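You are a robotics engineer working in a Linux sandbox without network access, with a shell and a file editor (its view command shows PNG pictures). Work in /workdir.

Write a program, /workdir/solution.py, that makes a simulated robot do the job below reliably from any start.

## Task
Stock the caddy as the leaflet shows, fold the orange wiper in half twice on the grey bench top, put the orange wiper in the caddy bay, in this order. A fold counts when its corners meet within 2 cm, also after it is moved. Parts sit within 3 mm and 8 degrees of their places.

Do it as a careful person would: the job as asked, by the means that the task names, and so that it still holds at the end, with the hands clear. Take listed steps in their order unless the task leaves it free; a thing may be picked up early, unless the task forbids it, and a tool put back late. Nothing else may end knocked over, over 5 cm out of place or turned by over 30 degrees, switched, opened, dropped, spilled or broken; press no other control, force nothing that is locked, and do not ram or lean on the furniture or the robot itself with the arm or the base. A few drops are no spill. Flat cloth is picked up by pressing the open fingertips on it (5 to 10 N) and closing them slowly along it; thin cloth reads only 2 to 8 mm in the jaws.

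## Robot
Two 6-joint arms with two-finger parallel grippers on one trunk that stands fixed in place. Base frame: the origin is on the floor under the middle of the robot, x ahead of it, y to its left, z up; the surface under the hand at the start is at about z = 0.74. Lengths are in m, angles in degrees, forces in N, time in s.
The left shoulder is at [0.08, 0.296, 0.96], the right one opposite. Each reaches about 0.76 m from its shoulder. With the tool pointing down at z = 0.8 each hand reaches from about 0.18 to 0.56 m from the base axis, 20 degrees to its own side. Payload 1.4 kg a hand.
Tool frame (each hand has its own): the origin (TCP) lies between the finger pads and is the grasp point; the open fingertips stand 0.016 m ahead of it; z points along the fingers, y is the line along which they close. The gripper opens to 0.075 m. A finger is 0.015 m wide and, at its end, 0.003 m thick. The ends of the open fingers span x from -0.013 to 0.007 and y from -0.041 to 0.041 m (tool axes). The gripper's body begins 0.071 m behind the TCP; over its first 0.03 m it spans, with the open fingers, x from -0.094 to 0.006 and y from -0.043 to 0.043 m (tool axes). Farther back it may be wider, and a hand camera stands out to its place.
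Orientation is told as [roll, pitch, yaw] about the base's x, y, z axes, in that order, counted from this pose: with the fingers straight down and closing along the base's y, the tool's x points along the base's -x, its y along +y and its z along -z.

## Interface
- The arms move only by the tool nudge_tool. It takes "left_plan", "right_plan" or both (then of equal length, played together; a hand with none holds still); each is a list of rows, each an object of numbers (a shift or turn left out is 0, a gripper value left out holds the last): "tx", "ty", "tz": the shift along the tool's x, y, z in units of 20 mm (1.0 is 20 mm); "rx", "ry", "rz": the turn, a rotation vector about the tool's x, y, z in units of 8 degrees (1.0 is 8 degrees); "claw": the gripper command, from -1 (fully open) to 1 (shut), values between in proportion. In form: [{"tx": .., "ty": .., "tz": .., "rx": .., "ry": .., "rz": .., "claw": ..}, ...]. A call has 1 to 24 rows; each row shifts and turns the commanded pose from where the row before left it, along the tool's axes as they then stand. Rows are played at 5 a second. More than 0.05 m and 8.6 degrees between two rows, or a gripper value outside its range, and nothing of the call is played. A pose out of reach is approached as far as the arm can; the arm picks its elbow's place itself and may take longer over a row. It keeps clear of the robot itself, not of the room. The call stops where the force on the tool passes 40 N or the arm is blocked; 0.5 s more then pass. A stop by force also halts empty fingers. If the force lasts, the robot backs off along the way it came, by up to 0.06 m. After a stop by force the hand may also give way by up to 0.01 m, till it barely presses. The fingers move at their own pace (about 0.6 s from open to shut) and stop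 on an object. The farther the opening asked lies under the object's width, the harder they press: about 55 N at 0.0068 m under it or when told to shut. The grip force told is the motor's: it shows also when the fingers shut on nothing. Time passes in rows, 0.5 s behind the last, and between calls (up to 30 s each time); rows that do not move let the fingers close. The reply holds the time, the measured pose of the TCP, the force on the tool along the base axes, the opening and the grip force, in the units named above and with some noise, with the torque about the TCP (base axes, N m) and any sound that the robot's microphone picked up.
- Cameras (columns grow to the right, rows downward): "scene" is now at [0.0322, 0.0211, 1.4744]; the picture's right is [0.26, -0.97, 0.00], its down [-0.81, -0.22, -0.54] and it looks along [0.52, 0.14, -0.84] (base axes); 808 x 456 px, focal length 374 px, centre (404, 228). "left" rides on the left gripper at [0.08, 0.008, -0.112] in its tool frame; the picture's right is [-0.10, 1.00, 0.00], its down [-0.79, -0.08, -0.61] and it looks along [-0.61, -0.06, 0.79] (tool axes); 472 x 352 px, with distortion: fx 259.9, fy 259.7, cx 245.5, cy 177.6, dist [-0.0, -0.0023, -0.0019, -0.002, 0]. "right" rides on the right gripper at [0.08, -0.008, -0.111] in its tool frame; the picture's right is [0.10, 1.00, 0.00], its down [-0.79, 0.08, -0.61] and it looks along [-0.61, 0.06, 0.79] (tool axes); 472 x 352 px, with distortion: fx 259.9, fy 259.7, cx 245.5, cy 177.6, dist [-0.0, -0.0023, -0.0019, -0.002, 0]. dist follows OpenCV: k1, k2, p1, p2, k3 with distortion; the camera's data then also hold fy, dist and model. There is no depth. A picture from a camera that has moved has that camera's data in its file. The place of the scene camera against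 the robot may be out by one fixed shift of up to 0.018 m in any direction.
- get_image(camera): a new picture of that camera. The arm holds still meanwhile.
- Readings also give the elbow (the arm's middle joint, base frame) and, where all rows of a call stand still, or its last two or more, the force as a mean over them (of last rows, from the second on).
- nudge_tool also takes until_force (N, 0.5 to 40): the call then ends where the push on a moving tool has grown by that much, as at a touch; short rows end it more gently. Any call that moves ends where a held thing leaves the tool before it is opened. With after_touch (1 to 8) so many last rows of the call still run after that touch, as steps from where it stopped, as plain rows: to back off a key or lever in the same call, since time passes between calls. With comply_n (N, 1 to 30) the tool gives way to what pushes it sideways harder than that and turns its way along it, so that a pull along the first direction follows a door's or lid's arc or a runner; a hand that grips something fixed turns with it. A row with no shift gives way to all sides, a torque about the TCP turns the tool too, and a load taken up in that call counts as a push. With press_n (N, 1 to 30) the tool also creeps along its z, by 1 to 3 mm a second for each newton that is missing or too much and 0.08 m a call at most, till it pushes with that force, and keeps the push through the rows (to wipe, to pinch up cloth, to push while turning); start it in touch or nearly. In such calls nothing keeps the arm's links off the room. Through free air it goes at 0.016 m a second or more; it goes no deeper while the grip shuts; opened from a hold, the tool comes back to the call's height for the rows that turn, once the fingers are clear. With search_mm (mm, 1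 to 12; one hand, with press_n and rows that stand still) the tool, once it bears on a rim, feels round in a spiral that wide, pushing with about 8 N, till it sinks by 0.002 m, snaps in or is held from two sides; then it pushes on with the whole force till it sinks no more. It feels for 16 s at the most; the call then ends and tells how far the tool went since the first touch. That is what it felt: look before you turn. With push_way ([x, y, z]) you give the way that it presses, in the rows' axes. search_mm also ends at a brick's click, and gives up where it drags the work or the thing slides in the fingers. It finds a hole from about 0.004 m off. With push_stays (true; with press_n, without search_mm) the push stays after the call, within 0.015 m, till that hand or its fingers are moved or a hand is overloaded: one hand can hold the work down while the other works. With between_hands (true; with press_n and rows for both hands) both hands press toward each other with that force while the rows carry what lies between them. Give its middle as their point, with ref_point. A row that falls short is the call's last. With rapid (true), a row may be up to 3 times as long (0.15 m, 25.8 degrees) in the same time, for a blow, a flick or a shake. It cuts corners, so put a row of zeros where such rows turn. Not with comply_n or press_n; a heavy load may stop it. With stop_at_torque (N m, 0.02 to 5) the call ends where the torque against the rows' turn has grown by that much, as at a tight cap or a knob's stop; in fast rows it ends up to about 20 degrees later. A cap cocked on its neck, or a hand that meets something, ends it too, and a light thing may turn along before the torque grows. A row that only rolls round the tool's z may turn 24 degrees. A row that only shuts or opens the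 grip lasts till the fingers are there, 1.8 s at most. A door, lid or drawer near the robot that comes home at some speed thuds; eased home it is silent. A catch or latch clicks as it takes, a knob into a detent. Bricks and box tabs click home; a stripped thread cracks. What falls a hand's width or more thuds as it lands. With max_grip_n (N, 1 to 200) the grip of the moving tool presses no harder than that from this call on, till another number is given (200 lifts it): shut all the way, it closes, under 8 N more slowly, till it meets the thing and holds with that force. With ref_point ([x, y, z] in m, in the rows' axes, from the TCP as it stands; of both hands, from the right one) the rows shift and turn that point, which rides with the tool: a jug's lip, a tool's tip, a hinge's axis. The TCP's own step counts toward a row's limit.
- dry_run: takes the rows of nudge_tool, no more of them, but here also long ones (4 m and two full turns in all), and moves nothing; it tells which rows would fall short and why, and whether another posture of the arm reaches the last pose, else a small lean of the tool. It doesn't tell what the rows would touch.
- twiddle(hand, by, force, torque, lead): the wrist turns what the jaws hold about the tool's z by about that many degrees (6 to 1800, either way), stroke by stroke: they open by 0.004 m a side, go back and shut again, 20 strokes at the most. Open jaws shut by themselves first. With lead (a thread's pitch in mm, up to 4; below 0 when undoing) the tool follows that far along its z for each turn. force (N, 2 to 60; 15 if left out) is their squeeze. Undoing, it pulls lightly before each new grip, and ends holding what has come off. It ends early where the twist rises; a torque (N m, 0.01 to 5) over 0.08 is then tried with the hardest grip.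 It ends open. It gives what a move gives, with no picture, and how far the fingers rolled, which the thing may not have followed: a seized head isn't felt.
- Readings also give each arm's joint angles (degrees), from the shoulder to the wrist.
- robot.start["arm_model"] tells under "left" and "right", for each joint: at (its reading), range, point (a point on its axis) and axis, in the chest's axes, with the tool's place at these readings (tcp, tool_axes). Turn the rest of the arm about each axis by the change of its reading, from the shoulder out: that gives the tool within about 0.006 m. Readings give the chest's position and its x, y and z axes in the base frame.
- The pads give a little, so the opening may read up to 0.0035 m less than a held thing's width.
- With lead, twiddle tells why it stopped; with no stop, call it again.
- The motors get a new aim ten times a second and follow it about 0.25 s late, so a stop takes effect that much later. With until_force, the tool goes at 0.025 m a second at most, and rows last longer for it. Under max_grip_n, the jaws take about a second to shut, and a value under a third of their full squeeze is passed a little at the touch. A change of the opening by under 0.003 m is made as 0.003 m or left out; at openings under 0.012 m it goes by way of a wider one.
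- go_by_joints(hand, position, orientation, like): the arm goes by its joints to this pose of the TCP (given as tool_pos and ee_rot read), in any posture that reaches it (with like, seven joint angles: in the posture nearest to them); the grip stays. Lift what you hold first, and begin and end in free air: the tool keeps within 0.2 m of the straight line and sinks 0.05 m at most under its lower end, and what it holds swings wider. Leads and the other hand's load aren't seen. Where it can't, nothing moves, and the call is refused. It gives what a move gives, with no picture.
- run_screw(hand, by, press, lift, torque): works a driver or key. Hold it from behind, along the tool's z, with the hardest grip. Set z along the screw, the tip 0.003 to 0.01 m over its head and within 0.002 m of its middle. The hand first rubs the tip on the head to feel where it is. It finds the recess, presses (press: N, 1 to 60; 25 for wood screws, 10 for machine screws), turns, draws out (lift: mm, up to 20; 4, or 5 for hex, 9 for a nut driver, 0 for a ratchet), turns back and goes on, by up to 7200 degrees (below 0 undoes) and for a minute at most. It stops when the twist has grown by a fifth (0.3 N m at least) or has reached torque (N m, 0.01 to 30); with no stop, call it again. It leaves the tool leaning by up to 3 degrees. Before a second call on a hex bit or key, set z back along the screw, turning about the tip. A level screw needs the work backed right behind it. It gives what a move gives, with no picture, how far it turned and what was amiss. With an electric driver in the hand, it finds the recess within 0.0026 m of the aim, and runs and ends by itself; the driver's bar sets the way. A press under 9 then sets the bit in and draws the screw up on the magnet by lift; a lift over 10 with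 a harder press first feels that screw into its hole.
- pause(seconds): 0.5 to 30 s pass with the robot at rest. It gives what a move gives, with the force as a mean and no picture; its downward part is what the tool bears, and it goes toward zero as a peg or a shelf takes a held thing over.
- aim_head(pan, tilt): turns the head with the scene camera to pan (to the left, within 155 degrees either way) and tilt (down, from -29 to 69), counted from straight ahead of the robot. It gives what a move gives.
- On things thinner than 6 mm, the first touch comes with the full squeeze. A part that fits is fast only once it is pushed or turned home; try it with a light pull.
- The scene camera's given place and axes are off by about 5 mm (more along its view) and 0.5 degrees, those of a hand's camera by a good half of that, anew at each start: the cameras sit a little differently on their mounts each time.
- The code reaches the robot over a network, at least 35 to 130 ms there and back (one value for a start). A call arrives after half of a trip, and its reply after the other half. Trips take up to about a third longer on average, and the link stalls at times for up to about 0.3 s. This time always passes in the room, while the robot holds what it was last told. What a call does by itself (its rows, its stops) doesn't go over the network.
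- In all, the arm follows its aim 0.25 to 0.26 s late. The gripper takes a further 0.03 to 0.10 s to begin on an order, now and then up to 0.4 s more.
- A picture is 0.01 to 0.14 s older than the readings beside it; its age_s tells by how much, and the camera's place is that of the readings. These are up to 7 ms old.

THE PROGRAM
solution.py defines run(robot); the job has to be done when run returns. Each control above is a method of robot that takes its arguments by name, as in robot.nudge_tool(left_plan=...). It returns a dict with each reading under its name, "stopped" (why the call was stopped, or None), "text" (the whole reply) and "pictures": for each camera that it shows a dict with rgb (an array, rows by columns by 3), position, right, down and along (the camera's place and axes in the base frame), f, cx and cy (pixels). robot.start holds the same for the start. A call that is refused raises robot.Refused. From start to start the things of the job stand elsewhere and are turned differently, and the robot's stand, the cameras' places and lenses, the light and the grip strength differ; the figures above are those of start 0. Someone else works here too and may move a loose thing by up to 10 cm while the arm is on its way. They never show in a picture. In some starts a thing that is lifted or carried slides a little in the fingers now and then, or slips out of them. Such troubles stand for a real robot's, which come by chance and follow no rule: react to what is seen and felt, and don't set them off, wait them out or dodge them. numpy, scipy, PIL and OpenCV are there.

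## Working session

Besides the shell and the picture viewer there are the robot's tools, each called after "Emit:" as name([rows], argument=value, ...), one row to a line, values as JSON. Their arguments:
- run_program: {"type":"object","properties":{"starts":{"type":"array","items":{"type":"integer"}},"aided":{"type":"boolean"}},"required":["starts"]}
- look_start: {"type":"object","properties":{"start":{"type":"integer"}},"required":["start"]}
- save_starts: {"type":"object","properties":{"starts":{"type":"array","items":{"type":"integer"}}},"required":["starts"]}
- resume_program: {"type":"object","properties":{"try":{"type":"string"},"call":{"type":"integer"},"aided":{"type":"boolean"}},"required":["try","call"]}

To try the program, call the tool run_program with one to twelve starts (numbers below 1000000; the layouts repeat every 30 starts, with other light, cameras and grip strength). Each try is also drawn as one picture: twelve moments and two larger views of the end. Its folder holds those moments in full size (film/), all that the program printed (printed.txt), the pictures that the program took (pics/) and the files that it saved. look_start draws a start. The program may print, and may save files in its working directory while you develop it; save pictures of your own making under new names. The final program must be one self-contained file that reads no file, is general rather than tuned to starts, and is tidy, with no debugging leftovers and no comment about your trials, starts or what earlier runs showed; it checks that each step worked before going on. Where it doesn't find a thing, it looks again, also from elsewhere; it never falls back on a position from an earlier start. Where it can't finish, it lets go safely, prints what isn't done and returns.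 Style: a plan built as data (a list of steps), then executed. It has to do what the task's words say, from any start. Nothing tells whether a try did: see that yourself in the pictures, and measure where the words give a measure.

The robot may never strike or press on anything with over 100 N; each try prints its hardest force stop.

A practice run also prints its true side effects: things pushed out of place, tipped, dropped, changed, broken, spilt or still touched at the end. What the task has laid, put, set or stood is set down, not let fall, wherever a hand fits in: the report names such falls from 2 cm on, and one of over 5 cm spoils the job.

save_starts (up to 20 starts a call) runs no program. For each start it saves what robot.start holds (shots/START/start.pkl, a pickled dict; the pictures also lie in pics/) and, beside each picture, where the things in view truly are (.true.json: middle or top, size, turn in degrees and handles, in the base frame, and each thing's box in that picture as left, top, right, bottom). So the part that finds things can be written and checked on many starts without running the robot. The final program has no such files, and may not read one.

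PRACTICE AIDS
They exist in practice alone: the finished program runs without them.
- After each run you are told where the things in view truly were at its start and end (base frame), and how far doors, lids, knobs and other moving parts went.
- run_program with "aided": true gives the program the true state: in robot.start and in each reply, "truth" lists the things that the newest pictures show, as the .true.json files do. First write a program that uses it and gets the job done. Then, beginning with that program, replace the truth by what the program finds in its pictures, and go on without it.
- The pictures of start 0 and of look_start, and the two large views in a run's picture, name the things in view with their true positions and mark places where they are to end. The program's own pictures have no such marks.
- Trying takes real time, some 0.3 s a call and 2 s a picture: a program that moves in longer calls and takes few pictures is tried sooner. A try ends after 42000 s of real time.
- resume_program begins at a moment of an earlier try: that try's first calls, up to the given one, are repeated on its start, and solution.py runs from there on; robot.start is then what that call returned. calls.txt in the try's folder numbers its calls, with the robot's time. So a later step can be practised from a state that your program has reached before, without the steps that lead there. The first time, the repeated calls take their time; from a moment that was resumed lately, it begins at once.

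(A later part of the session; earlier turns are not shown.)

```bash
cd /workdir/dev; cat src/62_handling.py src/64_spreading.py
```

```text
# ---------------------------------------------------------------- handling the wiper

PLEAT_OPENING = 0.040
SHUT = 0.0
MOST_ROLL = 0.3
# Openings of the jaws: empty, the least with a good hold, the most with one ply pleated, with one tip gathered and with any cloth.
EMPTY, THINNEST, ONE_PLY, ONE_TIP, THICKEST = 0.0002, 0.0008, 0.00265, 0.0031, 0.018


@dataclass
class Pinch:
    """A grip on flat cloth: the place between the open fingertips and the way from the first to the second.

    Fingertips that stand on the cloth draw its top ply into a pleat; on the bench astride a corner they
    gather all plies. The hand moves by drift while its fingers close. facing, if given,
    tells which way round the hand has to stand. The second fingertip stands higher than the first by rise.
    """

    place: np.ndarray
    way: np.ndarray
    opening: float = PLEAT_OPENING
    drift: np.ndarray = field(default_factory=lambda: np.zeros(3))
    facing: np.ndarray = None
    cost: float = 0.0
    rise: float = 0.0
    weight: float = 7.0

    def at(self, opening):
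        return self.place + self.drift * max(1 - opening / self.opening, 0)

    def moved(self, motion):
        turn = motion[:3, :3]
        return replace(self, place=carry(motion, self.place), way=turn @ self.way, drift=turn @ self.drift,
                       facing=None if self.facing is None else turn @ self.facing)


@dataclass
class Hold:
    """A pinch and the hand's heading and lean for it."""

    pinch: Pinch
    heading: float
    lean: float
    cost: float = 0.0

    @property
    def axes(self):
        return tool_axes(self.heading, self.lean)

    def pose(self, opening=FULL_OPENING):
        span = np.clip(opening + 0.003, 0.016, self.pinch.opening)
        roll = np.cross(self.pinch.way, UP) * min(self.pinch.rise / span, MOST_ROLL)
        return at_tip(self.pinch.at(opening), Rotation.from_rotvec(roll).as_matrix() @ self.axes)

    def moved(self, motion):
        return replace(self, pinch=self.pinch.moved(motion), heading=self.heading + heading_of(motion[:3, 0]))


def tips(rig, hands=SIDE):
    return {hand: tip_of(rig.arms[hand].pose) for hand in hands}


def holds_for(room, hand, pinch):
    """The ways in which a hand can take a pinch, each with the arm's balls there."""
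    holds = [Hold(replace(pinch, facing=level(heading)), heading, lean, pinch.cost + (lean / 25) ** 2)
             for heading in wrapped(heading_of(pinch.way) + np.array([-90, 90])) for lean in range(-20, 56, 5)
             if pinch.facing is None or pinch.facing @ level(heading) > -1e-6]
    poses = np.array([[hold.pose(), hold.pose(0), shifted(hold.pose(), 0.04 * UP)] for hold in holds])
    points, axes = poses[..., :3, 3], poses[..., :3, :3]
    fits = room.arms[hand].reaches(points, axes, 0.012, 5).all(1)
    twists = wrapped(heading_of(axes[..., 1]) - 90 - heading_of(points - arm_root(hand)))
    balls = [arm_balls(hand, points[:, k], axes[:, k], pinch.opening * (k != 1)) for k in range(poses.shape[1])]
    costs = crowding(np.min([room.clearance(each) for each in balls], 0), 0.015) + ((twists / 70) ** 4).max(1)
    return [(replace(holds[k], cost=holds[k].cost + costs[k]), [(middles[k], radii) for middles, radii in balls])
            for k in np.flatnonzero(fits & (costs < 100))]


def best_holds(room, pinches, idle=None):
    """The cheapest holds, out of several pinches for each hand, that keep the arms apart; and their cost.

    idle holds the balls of an arm that stays where it is.
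    """
    options = [[option for pinch in some for option in holds_for(room, hand, pinch)] for hand, some in pinches.items()]
    choices = [(sum(hold.cost for hold, _ in each), *zip(*each)) for each in product(*options)]
    best, least = None, 200
    for cost, holds, balls in sorted(choices, key=lambda choice: choice[0]):
        if cost < least:
            cost += crowding(min(map(balls_apart, balls[0], repeat(idle) if idle else balls[1])) - 0.012, 0.025)
        if cost < least:
            best, least = dict(zip(pinches, holds)), cost
    return best, least


def choose_holds(room, pinches, idle=None):
    holds, cost = best_holds(room, pinches, idle)
    if holds is None:
        raise Trouble("the hands cannot take the wiper where it lies")
    dbg('chosen', round(cost, 1), [(round(h.heading), h.lean, h.pinch.place[:2]) for h in holds.values()])  #dbg
    return holds


def hover_over(rig, room, holds, height, opening=None):
    travel(rig, room, {hand: shifted(hold.pose(), height * UP) for hand, hold in holds.items()},
           jaws={hand: opening or hold.pinch.opening for hand, hold in holds.items()})


def touch_down(rig, poses, weights):
    """Bring fingertips straight down until they press with their weights; returns how far off they are."""
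    rig.settle({hand: shifted(pose, 0.009 * UP) for hand, pose in poses.items()}, within=0.002, step=0.02)
    rig.press({hand: [shifted(pose, z * UP) for z in (0.006, 0.003, 0.001, 0, 0)] for hand, pose in poses.items()},
              {hand: [-share * weights[hand] * UP for share in (0, 0, 0, 0.5, 1)] for hand in poses})
    misses = {hand: tips(rig)[hand] - tip_of(pose) for hand, pose in poses.items()}
    dbg('touch', {hand: (np.round(1e3 * misses[hand], 1), rig.arms[hand].force) for hand in poses})  #dbg
    return {hand: np.clip(miss, (-0.01, -0.01, -0.004), (0.01, 0.01, 0.03)) for hand, miss in misses.items()}


def lift_off(rig, weights, height=0.025, opening=None):
    """Take the weights off the fingertips before they rise, so that they do not skid."""
    rises, shares = (0, 0, 0.003, 0.01, height), (0.6, 0.2, 0, 0, 0)
    rig.press({hand: [shifted(rig.arms[hand].pose, rise * UP) for rise in rises] for hand in weights},
              {hand: [-share * weight * UP for share in shares] for hand, weight in weights.items()},
              None if opening is None else dict.fromkeys(weights, [opening] * len(rises)))


def open_along(rig, ways, weight):
    """Open hands while they move along their ways by half of their opening, and lift them."""
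    [rig.look(hand) for hand in ways]; ST('down')  #dbg
    openings = line(0.003, PLEAT_OPENING, 8)
    rig.press({hand: [shifted(rig.arms[hand].pose, each / 2 * way) for each in openings] for hand, way in ways.items()},
              {hand: [weight * (0.7 * way - UP)] * len(openings) for hand, way in ways.items()}, dict.fromkeys(ways, openings))
    lift_off(rig, dict.fromkeys(ways, weight), 0.045)


def pinch_up(rig, holds):
    """Press the fingertips on the cloth, close them along it and lift; returns the holds that caught it, as they came about."""
    weights = {hand: hold.pinch.weight for hand, hold in holds.items()}
    misses = touch_down(rig, {hand: hold.pose() for hand, hold in holds.items()}, weights)
    for until, push in ((0.014, 3.3), (SHUT, 1.6)):
        for _ in range(3):
            count = int(max(max(rig.arms[hand].opening for hand in holds) - until, 0) / 0.0036) + 1
            openings = {hand: line(rig.arms[hand].opening, until, count) for hand in holds}
            ways = {hand: [shifted(hold.pose(each), misses[hand]) if hold.pinch.drift.any() else hold.pose() for each in openings[hand]]
                    for hand, hold in holds.items()}
            forces = {hand: [push * unit(hold.pinch.drift) - weights[hand] * UP] * count for hand, hold in holds.items()}
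            if not rig.press(ways, forces, openings):
                break
    lift_off(rig, weights, opening=SHUT)
    [rig.look(hand) for hand in holds]; W('closed')  #dbg
    dbg('closed', [rig.arms[hand].opening for hand in holds])  #dbg
    return {hand: hold.moved(pose_of(at_height(misses[hand], 0))) for hand, hold in holds.items()
            if THINNEST <= rig.arms[hand].opening < THICKEST}


def close_on(rig, holds):
    caught = pinch_up(rig, holds)
    if len(caught) < len(holds):
        raise Trouble("the fingers did not catch the wiper")
    return caught


def lead_wiper(rig, room, tracks, ends, shares=None, step=0.025, **options):
    """Lead fingertips along equally long lists of points while the hands turn toward end axes."""
    wishes = {}
    for hand, track in tracks.items():
        start = rig.arms[hand].pose
        end = at_tip(track[-1], ends[hand])
        shares = line(0, 1, len(track)) if shares is None else shares
        wishes[hand] = [at_tip(point, turning(hand, start, end, share)) for point, share in zip(track, shares)]
    follow(rig, room, wishes, step=step, **options)
    if any(rig.arms[hand].opening < EMPTY for hand in tracks):
        raise Trouble("the wiper slipped out of the fingers")


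def line(start, end, count):
    return np.linspace(start, end, count + 1)[1:]


def carry_wiper(rig, room, tops, axes, **options):
    """Lift the held cloth and bring the fingertips to their tops, turning it on the way."""
    starts = tips(rig, tops)
    first, last = (np.mean(list(each.values()), 0) for each in (starts, tops))
    shares = line(0, 1, 10)
    late, early = np.clip(1.6 * shares - 0.6, 0, 1), np.minimum(2 * shares, 1)
    across, up = (late, early) if last[2] > first[2] + 0.05 else (shares, shares**3)
    middles = first + (last - first) * np.c_[across, across, up]
    tracks = {}
    for hand in tops:
        out, goal = starts[hand] - first, tops[hand] - last
        turns = heading_of(out) + wrapped(heading_of(goal) - heading_of(out)) * across
        spans = line(np.linalg.norm(out[:2]), np.linalg.norm(goal[:2]), len(shares))
        tracks[hand] = middles + level(turns) * spans[:, None] + shares[:, None] * goal[2] * UP
    lead_wiper(rig, room, tracks, axes, across, step=0.03, rest=3, **options)


def span_of(rig):
    return np.linalg.norm(np.subtract(*tips(rig).values()))


def park(rig, room, hands=SIDE):
    away = [hand for hand in hands if gap(rig.arms[hand].pose, park_pose(hand))[0] > 0.05]
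    if away:
        travel(rig, room, {hand: park_pose(hand) for hand in away})


def look_over(rig, room):
    """The wiper's outline with the hands out of the way; where it does not show, the head looks round."""
    park(rig, room)
    outline = None
    for pan in (0, -25, 25):
        if pan:
            rig.take(rig.robot.aim_head(pan=pan, tilt=HEAD_TILT))
        with suppress(Trouble):
            outline = Outline(rig.look("scene"))
            break
    if pan:
        rig.take(rig.robot.aim_head(pan=0, tilt=HEAD_TILT))
    if outline is None:
        raise Trouble("the wiper is not found")
    dbg_survey(outline)  #dbg
    if not pan and (room.floor(outline.points) == BENCH_Z).all():
        follow_caddy(rig, room, outline.view)
    return outline


def let_go(rig, room, hands=SIDE):
    """Bring held cloth down well within the bench's edge, open the hands and take them out of the way."""
    holding = {hand: tip for hand, tip in tips(rig, hands).items() if rig.arms[hand].opening < THICKEST and tip[2] > WIPER_Z + 0.035}
    with suppress(Trouble):
        if holding:
            inward = max(room.front + 0.15 - min(tip[0] for tip in holding.values()), 0) * level(0)
            tracks = {hand: [tip + inward / 2, *line(tip + inward, at_height(tip + inward, WIPER_Z + 0.02), 4)] for hand, tip in holding.items()}
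            lead_wiper(rig, room, tracks, {hand: rig.arms[hand].pose[:3, :3] for hand in holding})
    rig.shift(dict.fromkeys(hands, 0.003 * UP), jaws=dict.fromkeys(hands, PLEAT_OPENING), rest=2)
    park(rig, room, hands)
# ---------------------------------------------------------------- spreading the wiper out

SIDE_GAP = 0.04
TIP_DEPTH = 0.019
DIAGONAL = WIPER_SIDE * np.sqrt(2)
# Ways of fingertips that lay cloth out, from hanging free to lying: the distance to go and the height, in lengths of the cloth.
LONG_WAY = [(1.22, 1.1), (1.02, 0.93), (0.79, 0.78), (0.53, 0.53), (0.27, 0.27)]


def working_corner(room):
    """Where the near left corner of the wiper is to lie: beside the caddy, in reach of both hands."""
    return np.array([max(room.front + 0.015, 0.275), min(room.caddy[1, 3] - CADDY_HALF[1] - SIDE_GAP, 0), WIPER_Z])


def pleats_near(room, outline, tip, inset=0.011):
    """For some directions the pleat nearest to a tip that has both fingertips on the cloth."""
    places = Chart(tip - 0.1, tip + 0.1, 0.002).points(WIPER_Z).reshape(-1, 3)
    places[:, 0] = np.maximum(places[:, 0], max(room.front + 0.012, 0.262))
    pinches = []
    for way in level(outline.inward_at(tip) + np.arange(-75, 90, 30)):
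        draw = way * PLEAT_OPENING / 2
        inside = np.minimum(*(WIPER_CHART.read(outline.depth, places + side * draw) for side in (-1, 1)))
        costs = np.linalg.norm(places - tip, axis=1) + 5 * np.maximum(inset - inside, 0)
        pinches.append(Pinch(places[costs.argmin()], way, drift=draw, cost=costs.min() / 0.01))
    return pinches


def gathers_near(room, outline, tip):
    """For some directions the pinch that stands astride a tip and pushes its edges together."""
    offsets = outline.points[np.linalg.norm(outline.points - tip, axis=1) < 0.03] - tip
    pinches = []
    for turn, facing in product((0, -15, 15, -30, 30), (1, -1)):
        ahead, across = level(outline.inward_at(tip) + turn + np.array([0, 90]))
        depth = TIP_DEPTH - 0.004 * facing
        sides = offsets[offsets @ ahead < depth + 0.002] @ across
        place = at_height(tip + (depth - 0.008) * ahead + across * (sides.min() + sides.max()) / 2, BENCH_Z)
        pinches.append(Pinch(place, across, max(np.ptp(sides), 0.02) + 0.016, 0.008 * ahead, facing * ahead,
                             (turn / 12) ** 2, weight=4.5))
    return pinches


def take_tips(rig, room, outline, wanted, pinches_near):
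    """Pinch tips of the outline where a look from close by shows them; tells the heading of the cloth from each hand's own."""
    idle = next((arm.balls for hand, arm in rig.arms.items() if hand not in wanted), None)
    pinches = {hand: pinches_near(room, outline, tip) for hand, tip in wanted.items()}
    holds = choose_holds(room, pinches, idle)
    hover_over(rig, room, holds, 0.06)
    for hand, tip in wanted.items():
        closer = Outline(rig.look(hand), holds[hand].pinch.place)
        near = np.linalg.norm(closer.points - tip, axis=1) < 0.035
        if not near.any():
            raise Trouble("the wiper is not where it was")
        nearest = np.flatnonzero(near)[(closer.points[near] @ level(outline.inward_at(tip))).argmin()]
        dbg('closer', hand, tip[:2], np.round(1e3 * (closer.points[nearest] - tip)[:2]), closer.sure[nearest])  #dbg
        if closer.sure[nearest] and pinches_near is gathers_near:
            pinches[hand] = gathers_near(room, closer, closer.points[nearest])
        elif closer.sure[nearest]:
            pinches[hand] = [pinch.moved(pose_of(closer.points[nearest] - tip)) for pinch in pinches[hand]]
        pinches[hand] = [replace(pinch, facing=level(holds[hand].heading)) for pinch in pinches[hand]
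                         if pinch.facing is None or pinch.facing @ level(holds[hand].heading) > 0]
    holds = choose_holds(room, pinches, idle)
    hover_over(rig, room, holds, 0.03)
    close_on(rig, holds)
    return {hand: outline.inward_at(tip) - holds[hand].heading for hand, tip in wanted.items()}


def take_one_ply(rig, room, hand, heading, choices=(gathers_near, pleats_near), thickest=ONE_TIP):
    """Pinch the tip that points toward a heading; again and in other ways while that takes no ply or several."""
    for left, pinches_near in reversed(list(enumerate(reversed(choices)))):
        outline = Outline(rig.look("scene"))
        try:
            twists = take_tips(rig, room, outline, {hand: outline.farthest(heading)}, pinches_near)
            if rig.arms[hand].opening < thickest or not left:
                return twists
        except Trouble:
            if not left:
                raise
        let_go(rig, room, [hand])


def track_to(end, heading, length, way):
    return np.array([at_height(end - length * back * level(heading), WIPER_Z + length * up) for back, up in way] + [end])


def stretch(rig):
    """Draw the hands apart until the cloth between them is taut."""
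    gain = 1
    while gain > 0.011 and span_of(rig) < DIAGONAL - 0.03:
        before = span_of(rig)
        rig.shift({"right": 0.022 * level(-90)}, step=0.012)
        gain = span_of(rig) - before
        dbg('stretch', round(before, 3), round(gain, 3), [arm.force[1] for arm in rig.arms.values()], [arm.opening for arm in rig.arms.values()])  #dbg


def lay_out(rig, room, twists, end, heading, length):
    """Lift held cloth of a length until it hangs free and draw it out toward a heading, with the hands turned to let it trail.

    The left hand, or else the right one, comes down at the end; two hands keep the cloth taut between them.
    """
    track, both = track_to(end, heading, length, LONG_WAY), len(twists) == 2
    track[0, 2] = max(track[0, 2], WIPER_Z + 0.31)
    aside, axes = {"left": 0 * UP, "right": both * span_of(rig) * level(-90)}, {}
    for hand, twist in twists.items():
        radials = heading_of(track + aside[hand] - arm_root(hand))
        trail, most = heading + 180 + 45 * both * SIDE[hand] * np.cos(np.radians(heading)), 100 - np.ptp(radials) / 2
        axes[hand] = tool_axes(radials.mean() + np.clip(wrapped(trail - twist - radials.mean()), -most, most), 0)
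    carry_wiper(rig, room, {hand: track[0] + aside[hand] for hand in twists}, axes)
    if both:
        stretch(rig)
        aside["right"] = (span_of(rig) - 0.004) * level(-90)
    rig.look('scene'); W('hanging')  #dbg
    lead_wiper(rig, room, {hand: track[1:] + aside[hand] for hand in twists}, axes)


def unfold(rig, room, heading):
    """Open the cloth corner by corner: what trails behind when it is drawn out is one of its own corners."""
    start, length = working_corner(room) + 0.015 * UP, DIAGONAL - TIP_DEPTH
    for count in range(5):
        twists = take_one_ply(rig, room, "right", heading)
        lay_out(rig, room, twists, start + [0.12, -0.07 - length, 0], -90, length - 0.02)
        offsets = Outline(rig.look("scene")).points - tips(rig)["right"]
        trailing = offsets[np.linalg.norm(offsets, axis=1).argmax()]
        heading = heading_of(trailing)
        dbg('# drawn', np.linalg.norm(trailing)); W('drawn')  #dbg
        if np.linalg.norm(trailing) > length - 0.055 - 0.015 * count:
            break
        let_go(rig, room)
    else:
        raise Trouble("the wiper does not fall open")
    twists |= take_one_ply(rig, room, "left", heading)
    lay_out(rig, room, twists, start + [0.02, -0.03, 0], 180, DIAGONAL / 2)
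    let_go(rig, room, ["right"])
    rig.look('scene'); dbg('# triangle'); W('triangle')  #dbg
    twists |= take_one_ply(rig, room, "right", 0, [partial(pleats_near, inset=inset) for inset in (0.02, 0.04, 0.011, 0.03, 0.02)], ONE_PLY)
    lay_out(rig, room, twists, working_corner(room) + [0.29, -0.02, 0.02], 0, 0.255)
    let_go(rig, room)
    room.trailed = 180


def tip_cost(room, corner):
    """How little a tip of the outline promises to be one of the cloth's own corners."""
    return corner.blunt / 0.01 + abs(corner.angle - 90) / 20 + 0.03 / corner.lengths.min() + 5 * (corner.point[0] < room.front)


def fetch_back(rig, room, outline):
    """Take cloth that lies on the caddy, or where its tips cannot be had, to the free part of the bench."""
    places = outline.middle + np.r_[np.zeros((1, 3)), 0.04 * level(np.arange(0, 360, 60))] + 0.006 * UP
    pleats = [Pinch(place, level(heading), cost=1e3 * np.sum((place - outline.middle) ** 2))
              for place in places[WIPER_CHART.read(outline.depth, places) > 0.015] for heading in range(0, 180, 30)]
    holds = choose_holds(room, {"right": pleats}, rig.arms["left"].balls)
    hover_over(rig, room, holds, 0.05)
    close_on(rig, holds)
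    lay_out(rig, room, {"right": 90 - holds["right"].heading}, working_corner(room) + [0.12, -0.3, 0.015], -90, 0.22)
    let_go(rig, room)


def draw_back(rig, room, outline, corners):
    """Hang the open cloth from its near corners, lay it out toward the robot and push the pleats out again."""
    lay_out(rig, room, take_tips(rig, room, outline, corners, pleats_near), working_corner(room) + [0.035, -0.03, 0.012], 180, 0.245)
    room.trailed = 0
    if _D.variant: return let_go(rig, room)  #dbg
    touch_down(rig, {hand: at_tip(at_height(tip, WIPER_Z), rig.arms[hand].pose[:3, :3]) for hand, tip in tips(rig).items()}, dict.fromkeys(SIDE, 4.0))
    across = {hand: level(heading_of(arm.pose[:3, 1])) for hand, arm in rig.arms.items()}
    open_along(rig, {hand: way * np.sign(way @ level(180 - 45 * SIDE[hand])) for hand, way in across.items()}, 4.0)


def spread_wiper(rig, room, outline):
    """One go at getting the cloth flat, by the means that its outline and the goes so far suggest."""
    park(rig, room)
    room.trailed, goes = None, room.goes
    corners = {hand: outline.farthest(180 - 45 * side) for hand, side in SIDE.items()}
    is_open = outline.area > 0.47 * WIPER_SIDE**2 and 0.17 < np.linalg.norm(np.subtract(*corners.values())) < 0.33
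    if outline.middle[1] > room.caddy[1, 3] - CADDY_HALF[1] or not is_open and goes[-4:] == [unfold] * 4:
        goes.append(fetch_back)
        fetch_back(rig, room, outline)
    elif is_open and goes[-2:] != [draw_back] * 2:
        goes.append(draw_back)
        draw_back(rig, room, outline, corners)
    else:
        best = min(outline.corners, key=lambda corner: tip_cost(room, corner), default=None)
        goes.append(unfold)
        unfold(rig, room, heading_of(best.point - outline.middle) if goes[:-1] and best else -125)
```

```bash
cd /workdir/dev; sed -n 1,25p src/00_head.py; cat > e1.py <<'EOF'
from ed import *
sub(F,"""            ([(0.076, 0.067)], (-50, -25, 10)),
            ([(0.054, 0.042), (0.041, 0.026), (0.036, 0.014)], (-60, 0, 0))]""","""            ([(0.081, 0.067)], (-50, -25, 10)),
            ([(0.062, 0.042), (0.05, 0.026), (0.045, 0.014)], (-60, 0, 0))]""")
sub(F,"END_GAP, CREEP, PLAY = 0.03, 0.007, 0.014","END_GAP, LEAD, PLAY = 0.03, 0.003, 0.014")
sub(F,"(inset - CREEP)","(inset + LEAD)")
sub(F,"pushes = {hand: 3 * np.sign(first - last) * unit(hold.pinch.drift)","pushes = {hand: (3 if last < first else -2.2) * unit(hold.pinch.drift)")
sub(F,'''    """Where the folded cloth's corners lie: the top ply's corner and the outline's tips, from close by."""''',
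'''    """Where the folded cloth's corners lie: the top ply's corner and the outline's tips from close by, and the covered one if known."""''')
sub(F,"""    dbg_plies(hem, found, outline)  #dbg
    return found
""","""    dbg_plies(hem, found, outline)  #dbg
    return {hand: np.array([*points, *(each for each in room.covered if cdist([each], points).min() < 0.035)]) for hand, points in found.items()}
""")
between(F,"            ways = hem.ways(corners[hand])\n            shortfalls","            if 0.012 <","""            ways = hem.ways(corners[hand])
            shortfalls = shortfalls_of(top, others, ways)
""")
sub(F,"def smooth_corners(","""def shortfalls_of(top, others, ways):
    \"\"\"How far the top ply's corner falls short, along both edges, of the middle between the other corners.\"\"\"
    offsets = np.array([top - each for each in others if np.linalg.norm(top - each) > 0.007] or [0 * top]) @ ways.T
    return np.maximum((offsets.min(0) + offsets.max(0)) / 2, 0)


def smooth_corners(""")
sub(F,"""    return max(Hem.near(top, heading).length for heading in (0, 180)) > HALF_SIDE + 0.009""","""    return Hem.near(top).length > HALF_SIDE + 0.012""")
sub(F,"""    slip_off(rig, "right", PLAY)
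""","""    slip_off(rig, "right", PLAY)
    room.covered = [goal.corners["left"]]
""")
sub(F,"""    crease = side_edge(top_outline(room, outline), "left")
""","""    crease, room.covered = side_edge(top_outline(room, outline), "left"), []
""")
sub(S,"room.trailed, goes = None, room.goes","room.trailed, room.covered, goes = None, [], room.goes")
sub('40_room.py',"    trailed: float = None\n","    trailed: float = None\n    covered: list = field(default_factory=list)\n")
between(W,"    scores = np.zeros(cloth.shape)\n","    tips = [","""    runs = []
    for turned in (np.asarray, np.transpose):
        within, on_rim = ply_marks(turned(shade)) - UNMARKED, ON_RIM - 0.02 * (turned(depth) - 1)
        runs.append(turned(best_runs(np.select([turned(hidden), turned(depth) > 3.5, turned(depth) > 0], [0, within, on_rim], -1))))
    scores = np.sum(runs, 0)
    is_corner = (scores == ndimage.maximum_filter(scores, 9)) & (np.min(runs, 0) > 5)
    scores += is_corner * 1000 * (offsets.sum(-1) + 0.06)
""")
sub(W,"""    along the outline, or within it as sharp steps from shade to light.""","""    along the outline, or within it as sharp steps from shade to light; of several such corners it is the innermost.""")
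EOF
python3 e1.py; python3 build.py; grep -n "def dbg_plies" -A22 dbg*.py | head -60; cat loop.py | head -60
```

```text
"""Stock the press care caddy, fold the orange wiper twice and lay it in the caddy's bay.

Lengths are in metres and angles in degrees unless a name says otherwise. A pose is a
4 x 4 matrix in the base frame. The arms' readings are some degrees off, so the program
first fits their errors to pictures of the caddy's deck and then works in corrected poses.
"""

from collections import Counter
from collections.abc import Callable
from contextlib import suppress
from dataclasses import dataclass, field, replace
from functools import cached_property, lru_cache, partial
from itertools import permutations, product, repeat

import cv2
import numpy as np
from scipy import ndimage
from scipy.optimize import least_squares
from scipy.spatial.distance import cdist, pdist
from scipy.spatial.transform import Rotation

BENCH_Z, HEAD_TILT = 0.74, 57
UP = np.array([0.0, 0.0, 1.0])


95:def dbg_plies(hem,seen,outline):
96-    c=W('_'); n=_D.n-len(seen)
97-    dbg('PLIES',n,*[f'{h[0]} {fmt((s[1]-s[0])[:2])}{fmt((s[2]-s[0])[:2])}={1e3*pdist(s).max():.0f}' for h,s in seen.items()]); ST('look')
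98-    dbg_save('plies',tag=_D.tag,hem=hem.corners,seen=seen,all=None if c is None or not hasattr(_D,'ids') else c[_D.ids],views={h:n+k for k,h in enumerate(seen)},scene=outline.view.n)
99-def dbg_behind(view,places):
100-    c=W('_'); dbg('BEHIND',view.n,round(float(view.sample(view.project(places), wiper_cover(view)).mean()),2),'' if c is None or not hasattr(_D,'ids') else np.round(1e3*(c[_D.ids,2]-BENCH_Z)))
101-def dbg_flat():
102-    c=W('flat')
103-    if c is not None: order_corners(c)
104-def dbg_survey(o):
105-    dbg('#',_D.tag,round(o.area,4),'view',_D.n-1); FE('# '+_D.tag)
106-    if _D.tag!='spread': ST(_D.tag)
107-def dbg_trouble(e):
108-    import traceback
109-    dbg('TROUBLE',_D.tag,e)
110-    if not isinstance(e,Trouble): dbg('CRASH',traceback.format_exc())
111-_TAGS={'spread the wiper out':'spread','fold the wiper in half':'fold1','smooth the first fold':'iron1','fold the wiper in half again':'fold2','smooth the second fold':'iron2','put the wiper into the bay':'stow','smooth the wiper in the bay':'bay'}
112-from scipy.spatial.distance import pdist
113-class TimeUp(Exception): pass
114-def dbg_step(step,rig,room):
115-    _D.tag=_TAGS.get(step.name,step.name.replace('put the ','').replace(' into its socket','').replace(' ','_'))
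116-    if _D.time>getattr(_D,'until',1e9) and (_D.tag=='spread' or _D.time>_D.until+250): raise TimeUp()
117-def dbg_result(step,room,ok):
def fold_first_(rig,room,o):
    order_corners(W('flat')); fold_first(rig,room,o)
STEPS=[('spread',spread_wiper,lies_flat),('fold1',fold_first_,partial(lies_halved,within=0.045)),('align',partial(match_corners,hands=SIDE,plies=2),lies_halved),
 ('fold2',fold_second,partial(lies_quartered,within=0.045)),('tidy',partial(match_corners,hands=['left'],plies=4),lies_quartered),('stow',stow_wiper,partial(lies_in_bay,within=0.04)),('bay',partial(match_corners,hands=['left'],plies=4),lies_in_bay)]
def cloth_loop(rig,room,index,until,steps=99,strict=False):
    o=survey(rig,'start')
    while _D.time<until and steps:
        name,do,check=STEPS[index]; steps-=1
        try:
            do(rig,room,o); park(rig,room); ok=True
        except Exception as e:
            import traceback
            if not isinstance(e,Trouble): dbg('CRASH',traceback.format_exc())
            dbg('TROUBLE',name,e); let_go(rig,room); ok=False
        o=survey(rig,name)
        if index: ST(name)
        good=ok and bool(check(room,o))
        dbg('RESULT',room.goes[-1].replace(' ','') if name=='spread' else name,good)
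        if strict and not good and name!='spread': return
        lenient=name in('align','tidy','bay') and STEPS[index-1][2](room,o)
        index=index+1 if good or lenient else index if not ok and name in('fold1','fold2','stow') and STEPS[index-1][2](room,o) else 0
        if index==0 and name!='spread': room.goes.clear()
        if index==len(STEPS):
            dbg('DONE'); index=0; room.goes.clear()
            if strict: return
```

```bash
cd /workdir/dev; ls -t *.py | head -12; cat pl.py | head -50
```

```text
lib.py
e1.py
pe.py
s2.py
pn.py
cur.py
plan.py
dbg.py
e.py
tr.py
sp1.py
bz.py
import sys,re,glob,numpy as np,pickle,cv2
from lib import *
import lib; lib.dbg=lambda *a:None
ims=[]
for pat in sys.argv[2:]:
 for f in sorted(glob.glob(f'../runs/{pat}_*/s*_plies.pkl')):
    d=pickle.load(open(f,'rb')); R=f.rsplit('/',1)[0]
    if not re.fullmatch(sys.argv[1],d['tag']): continue
    hem=Hem(d['hem']); o=Outline(load_view(glob.glob(f"{R}/v{d['scene']:03d}_*.pkl")[0]))
    for h,n in d['views'].items():
        two=len(d['views'])==2; k=h if two else 'right'; v=load_view(glob.glob(f'{R}/v{n:03d}_*.pkl')[0]); P=ply_corners(v,hem.corners[k],hem.ways(k)); c=d['all']
        c=np.zeros((2,3)) if c is None else c[[3,2]] if two and h=='left' else c[:2] if two else c
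        ch=Chart(hem.corners[k][:2]-[0.035,0.04 if k=='right' else 0.07],hem.corners[k][:2]+[0.075,0.07 if k=='right' else 0.04],0.11/200); pts=ch.points(hem.corners[k][2])
        im=np.clip(v.sample(v.project(pts))*1.1,0,255).astype(np.uint8)[::-1,::-1,::-1].copy(); im=cv2.resize(im,(200,200))
        px=lambda p:tuple((199-(p[:2]-pts[0,0,:2])/ch.cell)[::-1].astype(int).tolist())
        for p,col in zip(c,[(255,0,0),(0,255,0),(255,255,0),(255,0,255)]): cv2.circle(im,px(v.on_plane(v.project(p),hem.corners[k][2])),2,col,-1)
        for j,p in enumerate(P): cv2.circle(im,px(p),6,(0,0,0) if j else (255,255,255),1)
        cv2.putText(im,f"{R[17:]}:{n} {d['tag']}",(2,12),0,0.42,(0,0,0)); cv2.putText(im,f"s{1e3*pdist(P).max():.0f} m{1e3*o.misfit(HALF_SIDE,HALF_SIDE*(1+two)):.0f} t{1e3*pdist(c[:,:2]).max():.0f}/{1e3*pdist(c).max():.0f}",(2,28),0,0.45,(0,0,0)); ims.append(im)
while len(ims)%7: ims.append(ims[0]*0)
cv2.imwrite('../view/v.png',np.vstack([np.hstack(ims[i:i+7]) for i in range(0,len(ims),7)]))
```

```bash
cd /workdir/dev; cat pe.py; python3 pl.py 'iron2|bay' 217
```

```text
import sys,re,glob,numpy as np,pickle,cv2,os
from lib import *
import lib; lib.dbg=lambda *a:None
from multiprocessing import Pool
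def prep(f):
    d=pickle.load(open(f,'rb')); R=f.rsplit('/',1)[0]; out=[]
    if d['all'] is None or d['tag'] not in('iron1','iron2','bay'): return out
    hem=Hem(d['hem'])
    for h,n in d['views'].items():
        two=len(d['views'])==2; k=h if two else 'right'; view=load_view(glob.glob(f'{R}/v{n:03d}_*.pkl')[0]); c=d['all']
        top=c[2] if two and h=='left' else c[1] if two else c[3]; corner,ways=hem.corners[k],hem.ways(k)
        t=(view.on_plane(view.project(top),corner[2])-corner)@ways.T
        places=corner+PLY_CHART.points(0)[...,:2]@ways; pixels,hidden=view.project(places),cover(view,grow=3,arms=False)(places)
        cloth=largest_patch(ndimage.binary_fill_holes(view.sample(pixels,blurred(wiper_cover(view),0.5))>0.5)&~hidden)
        depth,shade=ndimage.distance_transform_edt(cloth|hidden),np.log(view.sample(pixels)[...,0]+20)
        out.append(dict(name=f"{R[8:].replace('_start',':')}:{n}"+('' if two else 'q'),t=t,cloth=cloth,hidden=hidden,depth=depth,m=[ply_marks(T(shade)) for T in(np.asarray,np.transpose)],n=[ply_marks(-T(shade)) for T in(np.asarray,np.transpose)]))
    return out
if not os.path.exists('pe.pkl'):
    pickle.dump(sum(Pool(2).map(prep,[f for r in(211,215,217) for f in sorted(glob.glob(f'../runs/{r}_*/s*_plies.pkl'))]),[]),open('pe.pkl','wb'))
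D=pickle.load(open('pe.pkl','rb')); off=PLY_CHART.points(0)[...,:2]
def runs(d,neg):
    r=[]
    for T,m,n in zip((np.asarray,np.transpose),d['m'],d['n']):
        r.append(T(best_runs(np.select([T(d['hidden']),T(d['depth'])>3.5,T(d['depth'])>0],[0,np.maximum(m,neg*n)-UNMARKED,ON_RIM-0.02*(T(d['depth'])-1)],-1))))
    return r
for neg in (0,):
    RS=[runs(d,neg) for d in D]
    for t,tot,k in eval(sys.argv[1]):
        bad=[];es=[]
        for d,r in zip(D,RS):
            s=sum(r); s=s+k*(off.sum(-1)+0.06)*((np.minimum(*r)>t)&(s>tot)&(s==ndimage.maximum_filter(s,9)))
            p=off[d['cloth']][s[d['cloth']].argmax()]; e=1e3*np.linalg.norm(p-d['t']); es.append(e)
            if e>8: bad.append(f"{d['name']}{'+' if (p-d['t']).sum()>0 else '-'}{e:.0f}")
        print(neg,t,tot,k,'bad',len(bad),'q',sum('q' in b for b in bad),'plus',sum('+' in b for b in bad),'med',np.median(es).round(1),*(bad[:40] if len(sys.argv)>2 else []))
```

View /workdir/view/v.png

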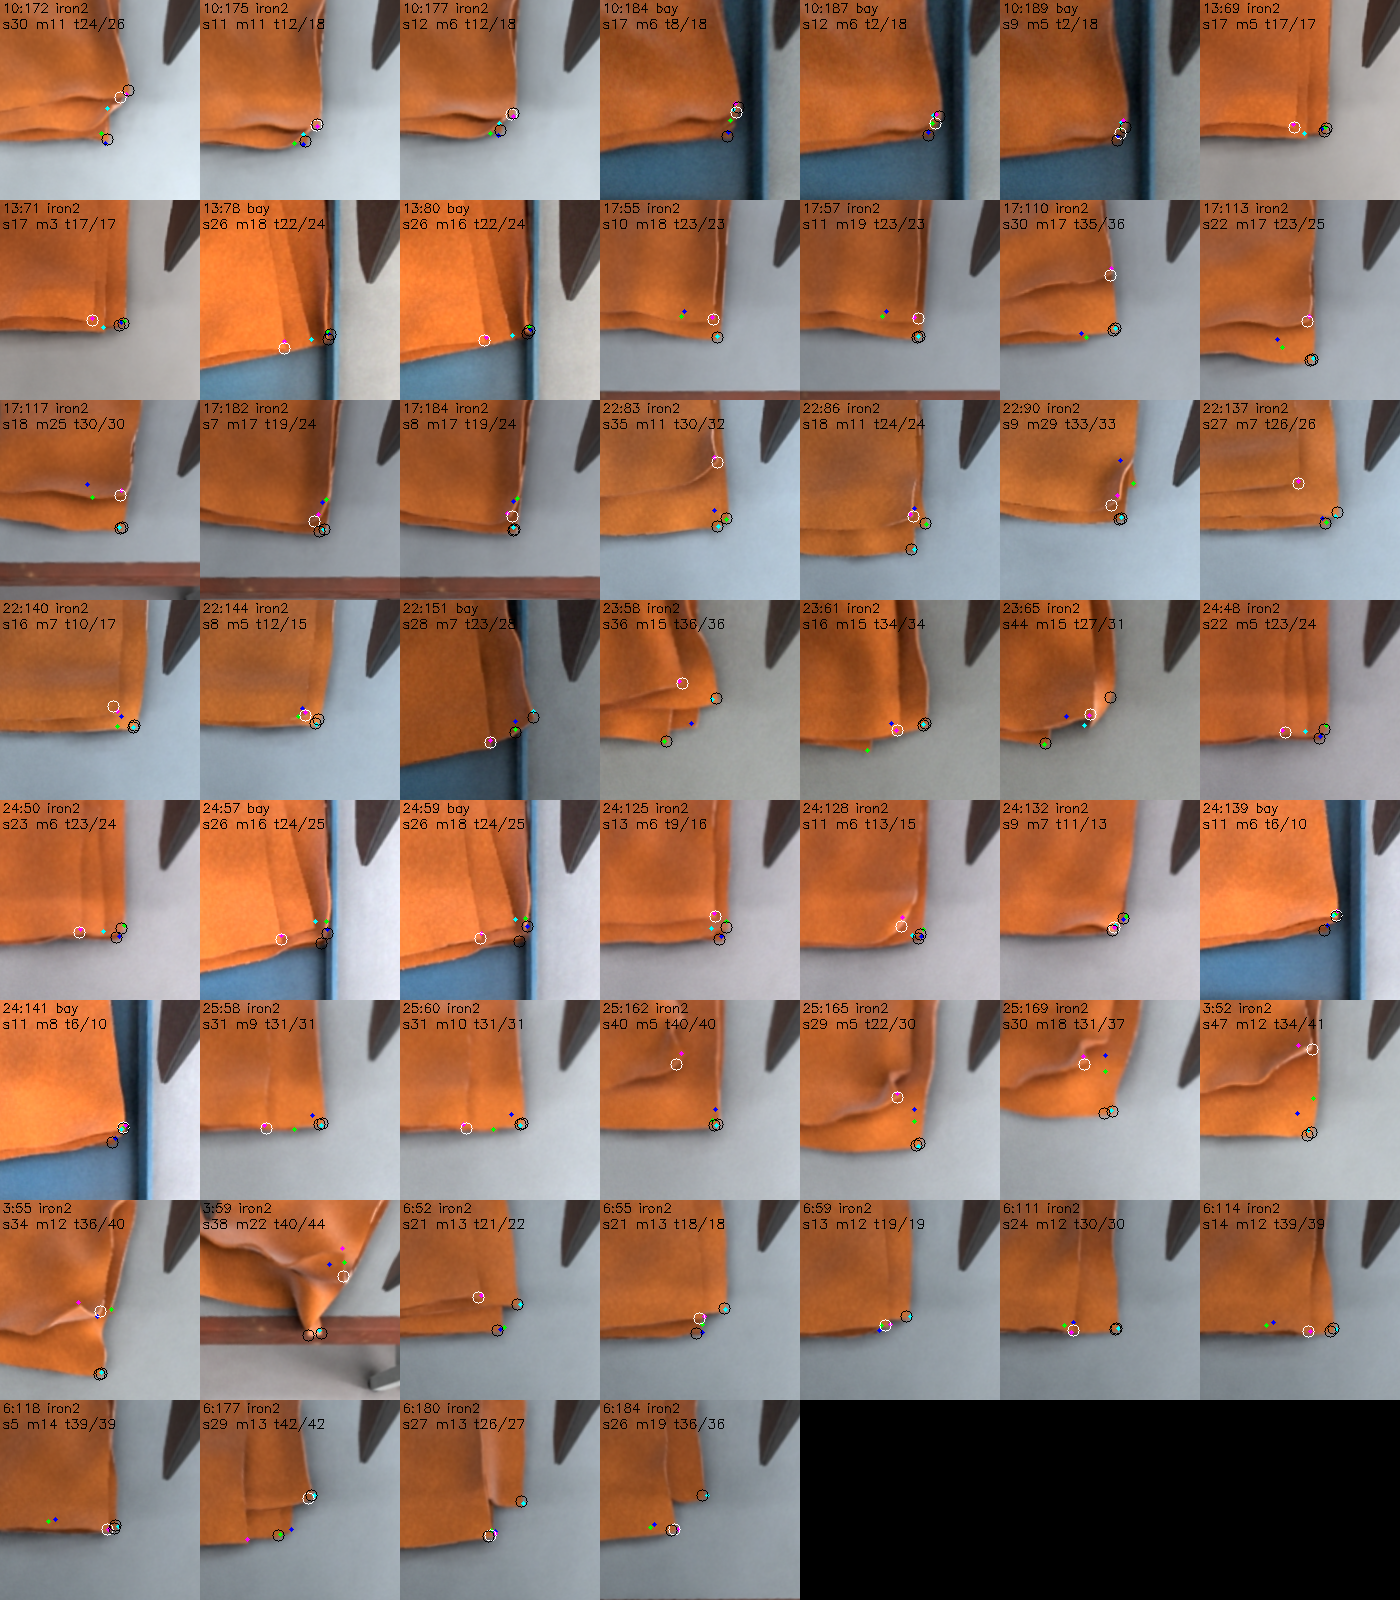

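```bash
cd /workdir/dev; ./B.sh plan.py '((),950)' 25 none.py; python3 - <<'EOF'
import re
s=open('/workdir/solution.py').read()
print(len(s), sorted(int(x) for x in re.findall(r"'start': (\d+)",s)))
EOF
```

```text
186488 [0, 1, 2, 3, 4, 5, 6, 7, 8, 9, 10, 11, 12, 13, 14, 15, 16, 17, 18, 19, 20, 21, 22, 23, 24, 25, 26, 27, 28, 29]
```

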